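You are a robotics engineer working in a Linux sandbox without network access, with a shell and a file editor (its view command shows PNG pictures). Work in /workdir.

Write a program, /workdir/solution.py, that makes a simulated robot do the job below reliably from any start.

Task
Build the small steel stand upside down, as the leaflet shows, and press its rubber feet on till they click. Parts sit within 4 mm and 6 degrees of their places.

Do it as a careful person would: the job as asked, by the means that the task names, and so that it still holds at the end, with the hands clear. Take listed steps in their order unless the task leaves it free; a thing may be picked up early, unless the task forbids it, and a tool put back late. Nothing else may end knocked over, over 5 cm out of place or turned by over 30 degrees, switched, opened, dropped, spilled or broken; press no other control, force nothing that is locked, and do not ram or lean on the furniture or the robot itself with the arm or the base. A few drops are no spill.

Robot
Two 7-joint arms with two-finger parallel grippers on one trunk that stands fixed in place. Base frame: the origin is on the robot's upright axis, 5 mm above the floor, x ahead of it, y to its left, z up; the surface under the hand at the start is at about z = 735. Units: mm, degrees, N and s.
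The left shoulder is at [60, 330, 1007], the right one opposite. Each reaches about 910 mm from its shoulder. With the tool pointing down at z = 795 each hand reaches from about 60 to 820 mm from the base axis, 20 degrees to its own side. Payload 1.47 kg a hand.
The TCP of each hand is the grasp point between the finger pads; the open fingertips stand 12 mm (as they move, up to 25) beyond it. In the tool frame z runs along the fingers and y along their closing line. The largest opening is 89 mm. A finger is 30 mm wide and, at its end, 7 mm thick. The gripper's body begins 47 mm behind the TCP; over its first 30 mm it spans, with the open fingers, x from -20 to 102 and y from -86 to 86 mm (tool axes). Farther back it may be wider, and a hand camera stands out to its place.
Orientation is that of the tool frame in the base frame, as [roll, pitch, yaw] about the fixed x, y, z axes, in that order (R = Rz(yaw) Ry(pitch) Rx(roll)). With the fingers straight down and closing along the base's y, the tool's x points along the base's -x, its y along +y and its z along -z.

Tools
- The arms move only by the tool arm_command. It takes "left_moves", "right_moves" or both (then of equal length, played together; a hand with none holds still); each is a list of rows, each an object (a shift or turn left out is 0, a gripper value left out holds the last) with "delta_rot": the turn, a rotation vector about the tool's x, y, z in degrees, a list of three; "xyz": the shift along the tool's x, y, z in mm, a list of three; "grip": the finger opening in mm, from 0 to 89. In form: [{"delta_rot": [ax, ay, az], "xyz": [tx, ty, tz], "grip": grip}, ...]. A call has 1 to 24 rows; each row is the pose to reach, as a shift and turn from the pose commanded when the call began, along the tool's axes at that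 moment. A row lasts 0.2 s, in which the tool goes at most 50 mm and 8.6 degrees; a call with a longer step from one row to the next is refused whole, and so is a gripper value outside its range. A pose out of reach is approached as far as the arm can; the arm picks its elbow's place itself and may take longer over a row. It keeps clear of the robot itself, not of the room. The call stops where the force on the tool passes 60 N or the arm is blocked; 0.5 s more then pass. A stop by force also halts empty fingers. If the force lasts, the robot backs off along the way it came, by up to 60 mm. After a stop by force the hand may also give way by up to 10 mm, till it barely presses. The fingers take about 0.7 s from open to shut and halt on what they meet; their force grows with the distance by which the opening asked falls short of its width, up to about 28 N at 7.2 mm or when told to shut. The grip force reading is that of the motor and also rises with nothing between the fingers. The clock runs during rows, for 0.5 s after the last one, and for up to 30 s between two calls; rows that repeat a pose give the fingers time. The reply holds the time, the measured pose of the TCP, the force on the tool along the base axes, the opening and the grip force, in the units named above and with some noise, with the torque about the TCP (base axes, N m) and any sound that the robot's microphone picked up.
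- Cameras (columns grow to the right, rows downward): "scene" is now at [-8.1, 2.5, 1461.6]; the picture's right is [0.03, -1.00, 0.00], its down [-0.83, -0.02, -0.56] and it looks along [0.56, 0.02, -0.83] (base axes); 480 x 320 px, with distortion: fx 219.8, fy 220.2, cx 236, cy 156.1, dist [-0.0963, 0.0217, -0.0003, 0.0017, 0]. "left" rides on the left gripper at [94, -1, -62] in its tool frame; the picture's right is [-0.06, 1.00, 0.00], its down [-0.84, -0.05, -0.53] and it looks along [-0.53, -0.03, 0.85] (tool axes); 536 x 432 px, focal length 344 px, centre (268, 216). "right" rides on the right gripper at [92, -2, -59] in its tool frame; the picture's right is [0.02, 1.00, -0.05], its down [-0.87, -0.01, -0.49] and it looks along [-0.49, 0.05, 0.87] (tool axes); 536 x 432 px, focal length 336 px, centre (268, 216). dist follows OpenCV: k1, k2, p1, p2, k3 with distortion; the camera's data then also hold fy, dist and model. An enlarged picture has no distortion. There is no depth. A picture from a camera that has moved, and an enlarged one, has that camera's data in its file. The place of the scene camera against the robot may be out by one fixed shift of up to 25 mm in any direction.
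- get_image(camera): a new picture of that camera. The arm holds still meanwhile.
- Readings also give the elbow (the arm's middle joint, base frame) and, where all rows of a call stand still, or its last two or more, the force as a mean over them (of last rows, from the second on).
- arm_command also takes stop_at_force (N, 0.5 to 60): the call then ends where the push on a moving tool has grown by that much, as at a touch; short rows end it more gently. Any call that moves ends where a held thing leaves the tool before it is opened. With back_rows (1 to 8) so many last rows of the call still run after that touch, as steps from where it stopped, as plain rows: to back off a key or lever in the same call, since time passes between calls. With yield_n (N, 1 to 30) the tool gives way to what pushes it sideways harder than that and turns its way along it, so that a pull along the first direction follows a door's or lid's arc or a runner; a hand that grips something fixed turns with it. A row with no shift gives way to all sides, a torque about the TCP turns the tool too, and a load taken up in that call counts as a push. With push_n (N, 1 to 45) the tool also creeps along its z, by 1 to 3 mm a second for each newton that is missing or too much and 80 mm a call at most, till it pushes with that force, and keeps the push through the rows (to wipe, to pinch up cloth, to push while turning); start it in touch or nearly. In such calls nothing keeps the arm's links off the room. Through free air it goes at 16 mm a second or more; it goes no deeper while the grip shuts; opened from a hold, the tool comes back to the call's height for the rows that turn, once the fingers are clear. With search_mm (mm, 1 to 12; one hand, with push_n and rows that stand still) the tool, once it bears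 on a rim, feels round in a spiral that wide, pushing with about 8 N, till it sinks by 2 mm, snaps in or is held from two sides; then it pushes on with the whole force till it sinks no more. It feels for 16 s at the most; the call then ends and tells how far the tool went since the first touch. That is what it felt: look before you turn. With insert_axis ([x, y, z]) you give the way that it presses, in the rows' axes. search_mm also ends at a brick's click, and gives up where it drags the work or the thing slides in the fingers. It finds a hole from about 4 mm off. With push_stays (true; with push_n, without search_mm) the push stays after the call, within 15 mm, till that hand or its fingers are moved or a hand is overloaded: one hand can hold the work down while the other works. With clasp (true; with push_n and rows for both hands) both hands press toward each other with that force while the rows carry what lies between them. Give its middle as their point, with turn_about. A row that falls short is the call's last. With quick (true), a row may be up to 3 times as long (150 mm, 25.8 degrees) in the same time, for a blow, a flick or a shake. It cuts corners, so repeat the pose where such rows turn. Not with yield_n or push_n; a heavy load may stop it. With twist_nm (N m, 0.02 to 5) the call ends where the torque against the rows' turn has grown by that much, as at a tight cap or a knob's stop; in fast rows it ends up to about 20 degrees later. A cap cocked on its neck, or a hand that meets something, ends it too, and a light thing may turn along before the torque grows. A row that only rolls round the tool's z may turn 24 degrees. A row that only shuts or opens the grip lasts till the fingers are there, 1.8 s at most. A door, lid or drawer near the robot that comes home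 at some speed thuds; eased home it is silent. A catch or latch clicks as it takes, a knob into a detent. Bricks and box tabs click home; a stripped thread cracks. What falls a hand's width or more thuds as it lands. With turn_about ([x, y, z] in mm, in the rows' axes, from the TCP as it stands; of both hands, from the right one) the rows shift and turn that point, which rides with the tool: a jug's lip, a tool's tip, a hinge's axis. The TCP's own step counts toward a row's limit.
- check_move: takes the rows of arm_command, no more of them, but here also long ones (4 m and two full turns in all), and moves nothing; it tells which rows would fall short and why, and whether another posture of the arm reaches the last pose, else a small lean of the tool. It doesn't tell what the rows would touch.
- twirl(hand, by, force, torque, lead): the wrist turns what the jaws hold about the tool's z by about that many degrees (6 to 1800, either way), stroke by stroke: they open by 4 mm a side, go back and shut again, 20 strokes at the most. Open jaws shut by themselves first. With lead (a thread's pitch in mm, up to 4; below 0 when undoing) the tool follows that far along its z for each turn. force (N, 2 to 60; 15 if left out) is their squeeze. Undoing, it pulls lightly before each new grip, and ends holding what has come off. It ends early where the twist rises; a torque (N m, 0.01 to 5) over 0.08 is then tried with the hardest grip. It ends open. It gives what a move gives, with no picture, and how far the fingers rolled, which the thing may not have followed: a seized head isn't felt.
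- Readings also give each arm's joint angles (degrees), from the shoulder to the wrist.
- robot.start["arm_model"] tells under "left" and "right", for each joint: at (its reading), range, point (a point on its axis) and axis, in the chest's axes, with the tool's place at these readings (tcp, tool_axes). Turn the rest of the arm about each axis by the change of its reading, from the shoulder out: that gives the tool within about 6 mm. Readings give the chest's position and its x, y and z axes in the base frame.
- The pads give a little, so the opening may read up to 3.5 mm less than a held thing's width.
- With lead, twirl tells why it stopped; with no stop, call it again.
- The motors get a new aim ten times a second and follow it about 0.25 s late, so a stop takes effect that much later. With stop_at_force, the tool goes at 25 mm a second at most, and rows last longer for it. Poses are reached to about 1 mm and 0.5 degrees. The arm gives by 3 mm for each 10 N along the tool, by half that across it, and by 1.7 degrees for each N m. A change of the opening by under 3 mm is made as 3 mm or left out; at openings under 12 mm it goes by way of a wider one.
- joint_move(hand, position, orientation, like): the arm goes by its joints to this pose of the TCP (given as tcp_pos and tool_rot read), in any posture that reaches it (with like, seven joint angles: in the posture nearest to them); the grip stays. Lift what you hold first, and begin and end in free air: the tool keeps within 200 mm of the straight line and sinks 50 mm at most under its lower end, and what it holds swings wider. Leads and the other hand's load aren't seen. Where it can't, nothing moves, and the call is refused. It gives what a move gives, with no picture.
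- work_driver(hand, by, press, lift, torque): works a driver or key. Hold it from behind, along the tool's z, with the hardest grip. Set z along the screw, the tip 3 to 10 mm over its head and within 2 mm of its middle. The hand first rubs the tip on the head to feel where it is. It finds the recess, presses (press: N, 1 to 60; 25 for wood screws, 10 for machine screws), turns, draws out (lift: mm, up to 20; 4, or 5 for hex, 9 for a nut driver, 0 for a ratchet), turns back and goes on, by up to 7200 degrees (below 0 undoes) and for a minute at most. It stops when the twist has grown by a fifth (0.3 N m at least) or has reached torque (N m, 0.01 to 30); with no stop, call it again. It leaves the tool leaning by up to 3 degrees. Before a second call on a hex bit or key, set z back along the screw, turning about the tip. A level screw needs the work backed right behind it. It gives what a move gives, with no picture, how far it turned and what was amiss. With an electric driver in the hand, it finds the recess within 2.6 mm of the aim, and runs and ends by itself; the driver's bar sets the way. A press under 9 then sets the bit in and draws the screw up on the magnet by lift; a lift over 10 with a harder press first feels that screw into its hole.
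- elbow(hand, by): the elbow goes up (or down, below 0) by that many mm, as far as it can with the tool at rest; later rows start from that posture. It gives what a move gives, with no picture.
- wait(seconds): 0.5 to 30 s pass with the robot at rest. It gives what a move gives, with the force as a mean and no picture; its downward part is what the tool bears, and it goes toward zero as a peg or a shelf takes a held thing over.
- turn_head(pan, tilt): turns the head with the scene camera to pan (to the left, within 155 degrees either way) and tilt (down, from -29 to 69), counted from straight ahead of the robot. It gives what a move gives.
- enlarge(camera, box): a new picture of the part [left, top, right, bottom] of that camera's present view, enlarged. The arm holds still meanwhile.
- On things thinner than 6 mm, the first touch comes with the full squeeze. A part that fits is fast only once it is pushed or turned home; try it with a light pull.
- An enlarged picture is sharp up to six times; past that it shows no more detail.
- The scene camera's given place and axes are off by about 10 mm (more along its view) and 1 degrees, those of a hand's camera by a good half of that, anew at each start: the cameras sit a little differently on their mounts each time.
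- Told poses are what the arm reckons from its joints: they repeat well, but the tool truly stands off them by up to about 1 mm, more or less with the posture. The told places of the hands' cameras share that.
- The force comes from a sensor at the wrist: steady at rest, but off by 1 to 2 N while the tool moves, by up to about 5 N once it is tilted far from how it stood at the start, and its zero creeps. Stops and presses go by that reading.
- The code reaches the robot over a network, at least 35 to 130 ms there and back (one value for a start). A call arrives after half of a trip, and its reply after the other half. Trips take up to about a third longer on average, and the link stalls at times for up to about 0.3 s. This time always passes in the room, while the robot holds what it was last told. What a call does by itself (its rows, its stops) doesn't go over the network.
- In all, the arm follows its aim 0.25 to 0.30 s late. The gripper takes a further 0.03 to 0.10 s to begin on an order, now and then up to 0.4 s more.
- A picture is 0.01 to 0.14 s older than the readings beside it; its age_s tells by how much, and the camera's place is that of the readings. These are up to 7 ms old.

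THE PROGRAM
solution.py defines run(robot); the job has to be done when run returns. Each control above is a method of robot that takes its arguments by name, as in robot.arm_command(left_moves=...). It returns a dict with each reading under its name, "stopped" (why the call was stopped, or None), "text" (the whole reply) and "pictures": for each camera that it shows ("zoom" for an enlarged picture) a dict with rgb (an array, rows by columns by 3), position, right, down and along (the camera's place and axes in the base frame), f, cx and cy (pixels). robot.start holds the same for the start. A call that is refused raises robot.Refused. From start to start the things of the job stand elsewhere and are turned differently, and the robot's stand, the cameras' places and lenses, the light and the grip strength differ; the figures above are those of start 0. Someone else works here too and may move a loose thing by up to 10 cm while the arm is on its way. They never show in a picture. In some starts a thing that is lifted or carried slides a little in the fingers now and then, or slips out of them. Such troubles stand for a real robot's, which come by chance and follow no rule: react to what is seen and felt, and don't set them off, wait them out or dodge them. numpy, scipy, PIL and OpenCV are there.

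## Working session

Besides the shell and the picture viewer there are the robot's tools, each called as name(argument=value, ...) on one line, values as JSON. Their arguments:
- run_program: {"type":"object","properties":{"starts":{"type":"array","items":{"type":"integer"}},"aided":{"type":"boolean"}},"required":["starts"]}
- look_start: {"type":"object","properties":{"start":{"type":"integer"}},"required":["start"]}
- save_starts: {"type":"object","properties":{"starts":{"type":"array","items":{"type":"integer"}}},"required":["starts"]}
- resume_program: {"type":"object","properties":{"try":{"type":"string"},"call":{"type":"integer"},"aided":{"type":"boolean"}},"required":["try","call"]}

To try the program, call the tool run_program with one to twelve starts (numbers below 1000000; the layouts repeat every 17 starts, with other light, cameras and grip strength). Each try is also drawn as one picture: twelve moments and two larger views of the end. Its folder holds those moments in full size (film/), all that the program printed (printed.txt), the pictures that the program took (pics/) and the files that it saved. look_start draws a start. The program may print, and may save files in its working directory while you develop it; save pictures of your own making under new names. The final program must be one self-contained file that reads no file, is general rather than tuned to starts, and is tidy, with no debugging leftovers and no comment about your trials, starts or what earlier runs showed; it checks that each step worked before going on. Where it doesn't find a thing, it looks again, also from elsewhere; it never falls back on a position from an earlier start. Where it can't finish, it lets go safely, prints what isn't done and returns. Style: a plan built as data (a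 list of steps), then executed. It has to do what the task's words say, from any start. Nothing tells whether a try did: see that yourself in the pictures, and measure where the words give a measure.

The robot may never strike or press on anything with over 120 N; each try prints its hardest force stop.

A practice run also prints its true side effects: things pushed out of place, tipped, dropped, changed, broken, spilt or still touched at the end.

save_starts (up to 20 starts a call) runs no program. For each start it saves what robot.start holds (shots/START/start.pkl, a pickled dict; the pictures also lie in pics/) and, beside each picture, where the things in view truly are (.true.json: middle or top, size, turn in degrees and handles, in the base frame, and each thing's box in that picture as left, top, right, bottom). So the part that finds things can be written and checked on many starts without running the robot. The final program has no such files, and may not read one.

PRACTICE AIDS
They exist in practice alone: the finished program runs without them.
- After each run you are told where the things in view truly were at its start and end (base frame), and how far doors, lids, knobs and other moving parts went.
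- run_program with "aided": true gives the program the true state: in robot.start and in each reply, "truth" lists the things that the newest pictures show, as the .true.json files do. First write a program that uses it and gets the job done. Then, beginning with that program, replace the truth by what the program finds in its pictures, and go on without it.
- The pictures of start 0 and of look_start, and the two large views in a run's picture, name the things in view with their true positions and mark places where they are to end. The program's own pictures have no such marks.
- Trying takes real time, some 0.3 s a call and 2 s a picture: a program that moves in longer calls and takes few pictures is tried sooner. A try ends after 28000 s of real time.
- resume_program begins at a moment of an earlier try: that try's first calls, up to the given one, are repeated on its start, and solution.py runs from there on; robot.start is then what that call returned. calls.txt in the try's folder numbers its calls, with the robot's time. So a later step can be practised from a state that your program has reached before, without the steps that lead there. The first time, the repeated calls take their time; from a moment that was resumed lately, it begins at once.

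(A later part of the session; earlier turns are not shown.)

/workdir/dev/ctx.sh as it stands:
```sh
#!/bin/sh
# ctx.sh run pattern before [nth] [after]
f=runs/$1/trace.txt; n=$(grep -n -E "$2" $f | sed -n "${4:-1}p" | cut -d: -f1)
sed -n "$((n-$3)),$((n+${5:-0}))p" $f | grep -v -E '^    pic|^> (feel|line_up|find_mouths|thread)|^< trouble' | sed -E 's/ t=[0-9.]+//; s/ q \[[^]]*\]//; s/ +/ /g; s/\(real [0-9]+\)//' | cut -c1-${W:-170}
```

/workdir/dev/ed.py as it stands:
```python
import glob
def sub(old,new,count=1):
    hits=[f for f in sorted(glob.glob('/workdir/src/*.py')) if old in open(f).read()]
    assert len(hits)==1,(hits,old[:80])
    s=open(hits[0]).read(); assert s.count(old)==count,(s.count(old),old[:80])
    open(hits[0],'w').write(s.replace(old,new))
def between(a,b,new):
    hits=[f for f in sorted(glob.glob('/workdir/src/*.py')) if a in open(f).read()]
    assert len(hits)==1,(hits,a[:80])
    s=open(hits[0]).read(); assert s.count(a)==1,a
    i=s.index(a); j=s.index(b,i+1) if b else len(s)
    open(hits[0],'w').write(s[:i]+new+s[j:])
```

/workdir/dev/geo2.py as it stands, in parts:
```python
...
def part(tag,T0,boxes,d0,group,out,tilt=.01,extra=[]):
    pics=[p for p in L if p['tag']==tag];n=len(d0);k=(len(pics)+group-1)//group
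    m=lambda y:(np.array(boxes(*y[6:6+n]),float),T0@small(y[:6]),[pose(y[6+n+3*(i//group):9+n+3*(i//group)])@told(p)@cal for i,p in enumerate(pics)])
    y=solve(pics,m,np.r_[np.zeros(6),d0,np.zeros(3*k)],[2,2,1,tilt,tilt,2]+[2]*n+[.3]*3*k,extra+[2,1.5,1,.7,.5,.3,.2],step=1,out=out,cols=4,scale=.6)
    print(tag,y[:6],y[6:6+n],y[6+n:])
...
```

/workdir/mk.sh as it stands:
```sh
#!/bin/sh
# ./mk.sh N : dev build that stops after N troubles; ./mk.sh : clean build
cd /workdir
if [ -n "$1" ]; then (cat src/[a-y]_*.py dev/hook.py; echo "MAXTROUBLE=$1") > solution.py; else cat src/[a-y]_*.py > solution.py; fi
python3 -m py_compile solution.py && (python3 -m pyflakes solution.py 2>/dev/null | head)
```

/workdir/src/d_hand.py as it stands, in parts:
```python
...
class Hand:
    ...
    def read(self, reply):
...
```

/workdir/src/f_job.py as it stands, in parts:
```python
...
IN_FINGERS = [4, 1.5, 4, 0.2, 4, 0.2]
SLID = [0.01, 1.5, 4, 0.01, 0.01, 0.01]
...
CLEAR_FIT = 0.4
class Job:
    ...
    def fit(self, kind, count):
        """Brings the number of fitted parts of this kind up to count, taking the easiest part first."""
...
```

run_program(starts=[17,2])

```text
start 17: the program ran to its end; ended at 148 s after 82 calls; force stops 0; side effects: st leg2 is still touched; picture: runs/016_start17/film.png
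truly, at the start (base frame, mm): stand leg middle [476.0, 253.0, 827.0], turned 97.0 degrees; square sleeve middle [620.0, 58.0, 766.0], turned 97.0 degrees; stand leg middle [544.0, -341.0, 827.0], turned 97.0 degrees; square sleeve middle [636.0, -199.0, 766.0], turned -162.0 degrees; stand leg middle [620.0, -332.0, 827.0], turned 97.0 degrees; square sleeve middle [361.0, -294.0, 766.0], turned 81.0 degrees; stand leg middle [551.0, 261.0, 827.0], turned 97.0 degrees; square sleeve middle [267.0, 248.0, 766.0], turned -166.0 degrees; long rail middle [429.0, 120.0, 753.0], turned 14.0 degrees; long rail middle [441.0, 178.0, 753.0], turned -165.0 degrees; short rail middle [504.0, -247.0, 753.0], turned 32.0 degrees; short rail middle [301.0, -140.0, 753.0], turned -84.0 degrees; rubber foot middle [431.0, 309.0, 756.0], turned 108.0 degrees; rubber foot middle [599.0, -381.0, 756.0], turned -70.0 degrees; rubber foot middle [367.0, 278.0, 756.0], turned -152.0 degrees; stand frame middle [463.0, -49.0, 765.0], turned -83.0 degrees
truly, at the end (base frame, mm): stand leg middle [476.0, 253.0, 827.0], turned 97.0 degrees; square sleeve middle [620.0, 58.0, 766.0], turned 97.0 degrees; stand leg middle [544.0, -341.0, 827.0], turned 97.0 degrees; square sleeve middle [636.0, -199.0, 766.0], turned -162.0 degrees; stand leg middle [552.0, -146.0, 859.0], turned 97.0 degrees; square sleeve middle [361.0, -294.0, 766.0], turned 81.0 degrees; stand leg middle [551.0, 261.0, 827.0], turned 97.0 degrees; square sleeve middle [267.0, 248.0, 766.0], turned -166.0 degrees; long rail middle [429.0, 120.0, 753.0], turned 14.0 degrees; long rail middle [441.0, 178.0, 753.0], turned -165.0 degrees; short rail middle [504.0, -247.0, 753.0], turned 32.0 degrees; short rail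 middle [301.0, -140.0, 753.0], turned -84.0 degrees; rubber foot middle [431.0, 309.0, 756.0], turned 108.0 degrees; rubber foot middle [335.0, -396.0, 756.0], turned 90.0 degrees; rubber foot middle [599.0, -381.0, 756.0], turned -70.0 degrees; rubber foot middle [367.0, 278.0, 756.0], turned -152.0 degrees
s, [*views, self.check_load(shift(z=14) @ entering)])
                                                    ~~~~~~~~~~~~~~~^^^^^^^^^^^^^^^^^^^^^^^^
  File "solution.py", line 1236, in check_load
    fits = [fit(IN_FINGERS)] + [fit(SLID)] * (part.shape.radius < 50)
                               ~~~~~~~~~~~~^~~~~~~~~~~~~~~~~~~~~~~~~~
TypeError: can't multiply sequence by non-int of type 'numpy.bool'

start 2: the program ran to its end; ended at 160 s after 76 calls; force stops 0; side effects: st sleeve0 is still touched; picture: runs/016_start2/film.png
truly, at the start (base frame, mm): stand leg middle [555.0, 227.0, 836.0], turned 178.0 degrees; square sleeve middle [619.0, -21.0, 774.0], turned -146.0 degrees; stand leg middle [526.0, -375.0, 836.0], turned 87.0 degrees; square sleeve middle [350.0, -261.0, 774.0], turned 19.0 degrees; stand leg middle [602.0, -379.0, 836.0], turned 87.0 degrees; square sleeve middle [647.0, -327.0, 774.0], turned 82.0 degrees; stand leg middle [632.0, 223.0, 836.0], turned 87.0 degrees; square sleeve middle [680.0, 240.0, 774.0], turned -155.0 degrees; long rail middle [511.0, 97.0, 761.0], turned -174.0 degrees; long rail middle [512.0, 175.0, 761.0], turned 177.0 degrees; short rail middle [649.0, -260.0, 761.0], turned 34.0 degrees; short rail middle [368.0, -332.0, 761.0], turned -154.0 degrees; rubber foot middle [602.0, 290.0, 764.0], turned 110.0 degrees; rubber foot middle [643.0, -446.0, 764.0], turned -170.0 degrees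; rubber foot middle [296.0, -455.0, 764.0], turned -42.0 degrees; rubber foot middle [447.0, 257.0, 764.0], turned 87.0 degrees
truly, at the end (base frame, mm): stand leg middle [555.0, 227.0, 836.0], turned 178.0 degrees; square sleeve middle [372.0, 276.0, 815.0], turned -3.0 degrees; stand leg middle [526.0, -375.0, 836.0], turned 87.0 degrees; square sleeve middle [350.0, -261.0, 774.0], turned 19.0 degrees; stand leg middle [602.0, -379.0, 836.0], turned 87.0 degrees; square sleeve middle [647.0, -327.0, 774.0], turned 82.0 degrees; stand leg middle [632.0, 223.0, 836.0], turned 87.0 degrees; square sleeve middle [680.0, 240.0, 774.0], turned -155.0 degrees; long rail middle [511.0, 97.0, 761.0], turned -174.0 degrees; long rail middle [512.0, 175.0, 761.0], turned 177.0 degrees; short rail middle [649.0, -260.0, 761.0], turned 34.0 degrees; short rail middle [368.0, -332.0, 761.0], turned -154.0 degrees; rubber foot middle [602.0, 290.0, 764.0], turned 110.0 degrees; rubber foot middle [643.0, -446.0, 764.0], turned -170.0 degrees; rubber foot middle [296.0, -455.0, 764.0], turned -42.0 degrees; rubber foot middle [447.0, 257.0, 764.0], turned 87.0 degrees
py", line 1275, in set_down
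    self.check_load(shift(z=40) @ spot @ inv(hand.within))
    ~~~~~~~~~~~~~~~^^^^^^^^^^^^^^^^^^^^^^^^^^^^^^^^^^^^^^^
  File "solution.py", line 1236, in check_load
    fits = [fit(IN_FINGERS)] + [fit(SLID)] * (part.shape.radius < 50)
                               ~~~~~~~~~~~~^~~~~~~~~~~~~~~~~~~~~~~~~~
TypeError: can't multiply sequence by non-int of type 'numpy.bool'
```

```bash
cd /workdir && cat > /tmp/p.py <<'EOF'
exec(open('/workdir/dev/ed.py').read())
between("        fits = [fit(IN_FINGERS)]","        if support < CLEAR_FIT:\n            raise NotSeen",'''        pose, support = fit(IN_FINGERS)
        if part.shape.radius < 50:
            slid, slid_support = fit(SLID)
            pose = slid if slid_support > support - 0.15 else pose
''')
EOF
python3 /tmp/p.py; ./mk.sh 5
```

```text
(no output)
```

run_program(starts=[17,2])

```text
start 17: the program ran to its end; ended at 1202 s after 791 calls; force stops 0; side effects: none; picture: runs/017_start17/film.png
truly, at the start (base frame, mm): stand leg middle [476.0, 253.0, 827.0], turned 97.0 degrees; square sleeve middle [620.0, 58.0, 766.0], turned 97.0 degrees; stand leg middle [544.0, -341.0, 827.0], turned 97.0 degrees; square sleeve middle [636.0, -199.0, 766.0], turned -162.0 degrees; stand leg middle [620.0, -332.0, 827.0], turned 97.0 degrees; square sleeve middle [361.0, -294.0, 766.0], turned 81.0 degrees; stand leg middle [551.0, 261.0, 827.0], turned 97.0 degrees; square sleeve middle [267.0, 248.0, 766.0], turned -166.0 degrees; long rail middle [429.0, 120.0, 753.0], turned 14.0 degrees; long rail middle [441.0, 178.0, 753.0], turned -165.0 degrees; short rail middle [504.0, -247.0, 753.0], turned 32.0 degrees; short rail middle [301.0, -140.0, 753.0], turned -84.0 degrees;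 rubber foot middle [431.0, 309.0, 756.0], turned 108.0 degrees; rubber foot middle [599.0, -381.0, 756.0], turned -70.0 degrees; rubber foot middle [367.0, 278.0, 756.0], turned -152.0 degrees; stand frame middle [463.0, -49.0, 765.0], turned -83.0 degrees
truly, at the end (base frame, mm): stand leg middle [373.0, 47.0, 830.0], turned 6.0 degrees; square sleeve middle [528.0, 65.0, 877.0], turned 97.0 degrees; square sleeve middle [552.0, -146.0, 877.0], turned -83.0 degrees; square sleeve middle [398.0, -164.0, 877.0], turned -173.0 degrees; stand leg middle [528.0, 65.0, 830.0], turned 97.0 degrees; square sleeve middle [373.0, 47.0, 877.0], turned -174.0 degrees; long rail middle [385.0, -59.0, 858.0], turned 97.0 degrees; long rail middle [540.0, -41.0, 858.0], turned 96.0 degrees; short rail middle [475.0, -155.0, 861.0], turned 7.0 degrees; short rail middle [451.0, 55.0, 861.0], turned 7.0 degrees; rubber foot middle [528.0, 65.0, 908.0], turned 6.0 degrees; rubber foot middle [398.0, -164.0, 908.0], turned -173.0 degrees; rubber foot middle [552.0, -145.0, 908.0], turned 7.0 degrees; rubber foot middle [347.0, 137.0, 756.0], turned -42.0 degrees; stand frame middle [463.0, -49.0, 765.0], turned -83.0 degrees; stand kit board middle [463.0, -49.0, 753.0], turned -83.0 degrees
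fit long rail 1: the long rail did not come up freely
fit short rail 1: the right arm stopped in row 5 (right hand): the held thing left the tool; the commanded pose is now the measure
fit foot 2: the left arm stopped in row 17 (left hand): the held thing left the tool; the commanded pose is now the measured one
fit foot 2: there is no way to grasp the foot
fit foot 4: there is no way to grasp the foot
fit foot 4: there is no way to grasp the foot

start 2: the program ran to its end; ended at 1440 s after 864 calls; force stops 0; side effects: none; picture: runs/017_start2/film.png
truly, at the start (base frame, mm): stand leg middle [555.0, 227.0, 836.0], turned 178.0 degrees; square sleeve middle [619.0, -21.0, 774.0], turned -146.0 degrees; stand leg middle [526.0, -375.0, 836.0], turned 87.0 degrees; square sleeve middle [350.0, -261.0, 774.0], turned 19.0 degrees; stand leg middle [602.0, -379.0, 836.0], turned 87.0 degrees; square sleeve middle [647.0, -327.0, 774.0], turned 82.0 degrees; stand leg middle [632.0, 223.0, 836.0], turned 87.0 degrees; square sleeve middle [680.0, 240.0, 774.0], turned -155.0 degrees; long rail middle [511.0, 97.0, 761.0], turned -174.0 degrees; long rail middle [512.0, 175.0, 761.0], turned 177.0 degrees; short rail middle [649.0, -260.0, 761.0], turned 34.0 degrees; short rail middle [368.0, -332.0, 761.0], turned -154.0 degrees; rubber foot middle [602.0, 290.0, 764.0], turned 110.0 degrees; rubber foot middle [643.0, -446.0, 764.0], turned -170.0 degrees; rubber foot middle [296.0, -455.0, 764.0], turned -42.0 degrees; rubber foot middle [447.0, 257.0, 764.0], turned 87.0 degrees
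truly, at the end (base frame, mm): stand leg middle [420.0, 40.0, 838.0], turned 87.0 degrees; square sleeve middle [420.0, 40.0, 886.0], turned -93.0 degrees; stand leg middle [409.0, -174.0, 838.0], turned 87.0 degrees; square sleeve middle [410.0, -174.0, 886.0], turned 177.0 degrees; stand leg middle [566.0, -182.0, 838.0], turned 87.0 degrees; square sleeve middle [567.0, -182.0, 886.0], turned -3.0 degrees; stand leg middle [577.0, 32.0, 838.0], turned -3.0 degrees; square sleeve middle [577.0, 31.0, 886.0], turned -93.0 degrees; long rail middle [571.0, -75.0, 867.0], turned -93.0 degrees; long rail middle [415.0, -67.0, 867.0], turned 88.0 degrees; short rail middle [499.0, 36.0, 870.0], turned -3.0 degrees; short rail middle [489.0, -178.0, 870.0], turned 177.0 degrees; rubber foot middle [577.0, 31.0, 916.0], turned 177.0 degrees; rubber foot middle [566.0, -182.0, 916.0], turned -93.0 degrees; rubber foot middle [410.0, -174.0, 916.0], turned -3.0 degrees; rubber foot middle [420.0, 40.0, 916.0], turned -3.0 degrees
fit foot 1: the left arm stopped in row 10 (left hand): the held thing left the tool; the commanded pose is now the measured one
The stand is built and its feet are pressed on.
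```

View /workdir/runs/017_start2/film.png

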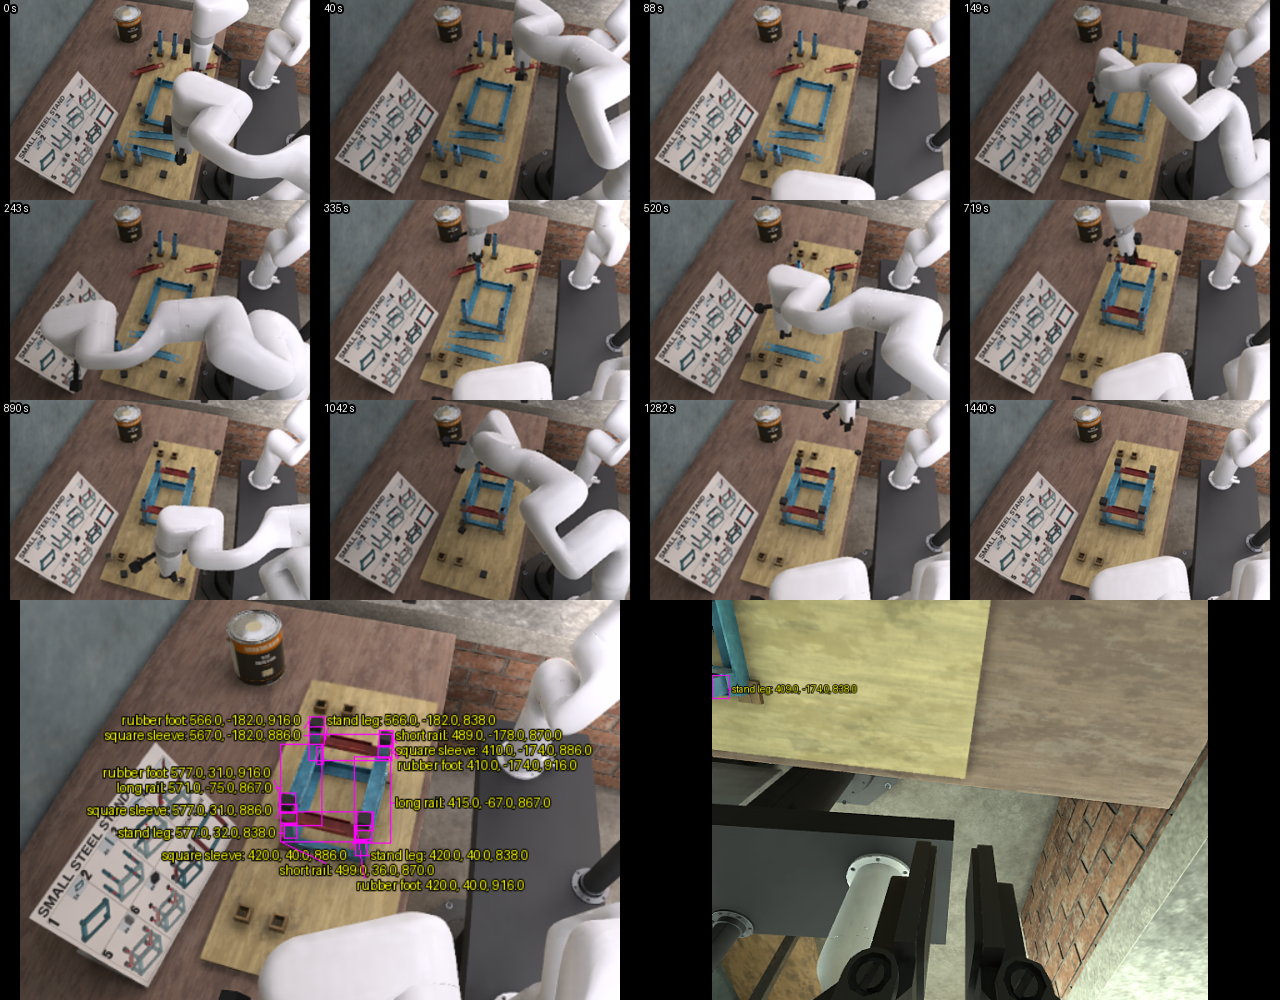

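```bash
cd /workdir; cp -r src /workdir/dev/src_v1; W=125 dev/ctx.sh 017_start2 '^> press 1' 14; grep -E '^< thread.*False' runs/017_start*/trace.txt; grep -E -A200 -m1 "^> fit \('foot', 2" runs/017_start17/trace.txt | grep -E '^!!|^< insert|^> pick|^> set_down|^< inspect|^< find|left the tool' | sed -E 's/ q \[[^]]*\]//; s/ +/ /g' | cut -c1-130; grep '< inspect' runs/017_start17/trace.txt | tail -1; tail -1 runs/017_start2/trace.txt; grep '^> press' runs/017_start2/trace.txt | tail -1
```

```text
 l #802 [577.7 31.4 951.4] tilt [ 0.1 -0.1] yaw -0.2 d556 ey246 F [-0.3 -0.2 -0.4] o 0.0 ['stopped in row 6 (left hand): the 
< feel True [ 0.71 -0.5 10.02] [ 0.1 -0.1 -0.2]
 l #803 [577. 31.7 951.2] tilt [-0.2 -0. ] yaw 0.3 d554 ey246 F [ 0.7 -0.3 3.9] o 0.0 
 l #804 [577.6 31.5 951.2] tilt [ 0.1 -0.2] yaw -0.1 d555 ey246 F [-0.2 0. 7.8] o 0.0 
 l #805 [577.8 31.6 951.1] tilt [-0.1 -0.4] yaw -0.2 d554 ey246 F [-0.7 -0.3 11.3] o 0.0 
 l #806 [577.8 31.7 951.1] tilt [-0.2 -0.1] yaw -0.2 d555 ey246 F [-0.2 -0.1 14.6] o 0.0 
 l #807 [577.8 31.4 951. ] tilt [-0. 0.1] yaw 0.4 d556 ey245 F [ 0.5 0.2 17.7] o 0.0 
 l #808 [577.3 31.4 951. ] tilt [-0.3 -0.5] yaw -0.1 d553 ey247 F [ 0.2 0.4 21.5] o 0.0 
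 l #809 [577.2 31.6 950.9] tilt [-0.4 -0.2] yaw -0.1 d553 ey247 F [ 0. -0.3 25. ] o 0.0 
 l #810 [577.7 31.2 950.9] tilt [ 0.2 -0.2] yaw -0.1 d555 ey245 F [-0.6 0. 28.2] o 0.0 
 l #811 [577.6 31.3 950.8] tilt [-0.1 -0.3] yaw 0.5 d554 ey246 F [-0.3 -0.1 30.9] o 0.0 
 l #812 [577.9 31.7 950.8] tilt [-0.2 0. ] yaw -0.1 d555 ey246 F [-0.1 -0.9 34.1] o 0.0 
 l #813 [577.8 31.5 949.6] tilt [-0.3 -0.1] yaw -0.1 d554 ey246 F [-0.3 -0.4 36.6] o 0.0 ['heard: snap']
 l #814 [572.6 35.6 966.5] tilt [1. 2.] yaw -0.0 d565 ey246 F [ 0.2 0.2 -0.1] o 0.0 
> press 1 
runs/017_start17/trace.txt:< thread foot False
runs/017_start2/trace.txt:< thread foot False
runs/017_start2/trace.txt:< thread foot False
runs/017_start2/trace.txt:< thread foot False
runs/017_start2/trace.txt:< thread foot False
< inspect [365.58 277.73 755.15] [365.6 277.7 745.7] z[-0. 0. 1.] yaw 27.7
> pick foot cost 0.3 left w27 lean -15 [ 3. 0. 32.] open 47/41 (real 1132)
 l #673 t=1027.2 [373.1 74.7 989. ] tilt [12. 3.] yaw -68.9 d442 ey322 F [ 0.3 -0.5 -0.7] o 0.0 ['heard: thud', 'stopped in row 17
< trouble insert the left arm stopped in row 17 (left hand): the held thing left the tool; the commanded pose is now the measured 
< trouble fit the left arm stopped in row 17 (left hand): the held thing left the tool; the commanded pose is now the measured one
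!! fit foot 2: the left arm stopped in row 17 (left hand): the held thing left the tool; the commanded pose is now the measured on
< find [ 599. -381. 755.]t0 [ 336. -397. 756.]t8 [346. 137. 755.]t0
< inspect [345.88 137.01 755.53] [345.9 137. 765. ] z[ 0. 0. -1.] yaw -42.4
!! fit foot 2: there is no way to grasp the foot
< inspect [ 598.66 -380.97 754.62] [ 598.7 -381. 745.1] z[-0. -0. 1.] yaw -70.0
> pick foot cost 0.0 right w27 lean 0 [ 0. 0. 28.] open 47/41 (real 1197)
< find_mouths [-0.13 1.88 12.79]
< find_mouths [-0.19 1.71 12.43]
< insert foot 1 off [-0.32 2.11 -0.02] tilt 0.9
< inspect [ 334.98 -395.65 754.56] [ 335. -395.7 745.1] z[-0. -0. 1.] yaw 0.4
> pick foot cost 0.3 right w27 lean -30 [ 6. 0. 33.] open 47/41 (real 1261)
< find_mouths [-0.82 -0.29 12.56]
< find_mouths [-0.75 -0.21 12.51]
< inspect [345.72 136.91 755.55] [345.7 136.9 765. ] z[ 0. -0. -1.] yaw -42.4
!! The stand is built and its feet are pressed on.
> press 3 (real 1632)
```

```bash
cd /workdir && for k in 1 2 3 4; do W=140 dev/ctx.sh 017_start2 'thread foot False' 26 $k | grep -E 'FIT.*foot|^< (feel|line|find|thr)|> pick' | tail -6; done; grep -E 'left the tool.*\]$|^< find ' runs/017_start2/trace.txt | tail -2 | cut -c1-120
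```

```text
 FIT 115 insert foot sup 0.75 d [ 0.6 0.09 -0.42] [-0.34 0.08 0.21] pics [183, 184]
 FIT 116 insert foot sup 0.76 d [ 0. 0.27 -0.21] [-0. -0. 0.] pics [183, 184]
< find_mouths [-1.23 -1.61 14.39]
< line_up [[0.11, 0.31, 0.83]]
< feel True [ 0.44 -0.02 1.81] [ 0.22 -0.19 -0.08]
< thread foot False
 FIT 118 insert foot sup 0.86 d [ 1.25 0.31 -0.81] [-0.12 0.79 0.14] pics [185, 186]
 FIT 119 insert foot sup 0.83 d [ 0. 0.28 -0.22] [-0. -0. 0.] pics [185, 186]
< find_mouths [-1.18 -1.59 14.23]
< line_up [[0.34, 0.34, 0.81]]
< feel True [ 0.42 -0.33 2.4 ] [ 0.12 -0.28 -0.09]
< thread foot False
 FIT 121 insert foot sup 0.88 d [ 1.07 0.26 -0.6 ] [-0.14 0.78 0.14] pics [187, 188]
 FIT 122 insert foot sup 0.81 d [ 0. 0.28 -0.09] [-0. 0. 0.] pics [187, 188]
< find_mouths [-1.2 -1.62 14.14]
< line_up [[0.43, -0.12, -0.13]]
< feel True [ 0.94 -0.29 4.77] [0.04 0.01 0. ]
< thread foot False
 FIT 142 insert foot sup 0.78 d [ 0.23 -0.68 -0.17] [ 0.17 -0.17 -0.19] pics [211, 212]
 FIT 143 insert foot sup 0.79 d [-0. -0.77 -0.19] [-0. -0.01 -0. ] pics [211, 212]
< find_mouths [ 0.57 0.53 11.92]
< line_up [[-0.04, 0.06, 0.31]]
< feel False [0.17 0.14 1.31] [ 0.04 0.12 -0.12]
< thread foot False
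    l #590 t=1032.9 [577.4  44.8 994.5] tilt [-0.1  0.3] yaw -6.3 q [  2  27  35  81 -16  77  32] d567 ey292 F [ 0.  -0.
< find [ 644. -447.  762.]t1 [447. 257. 765.]t0 [ 296. -458.  762.]t9 [581.  85. 763.]t1
```

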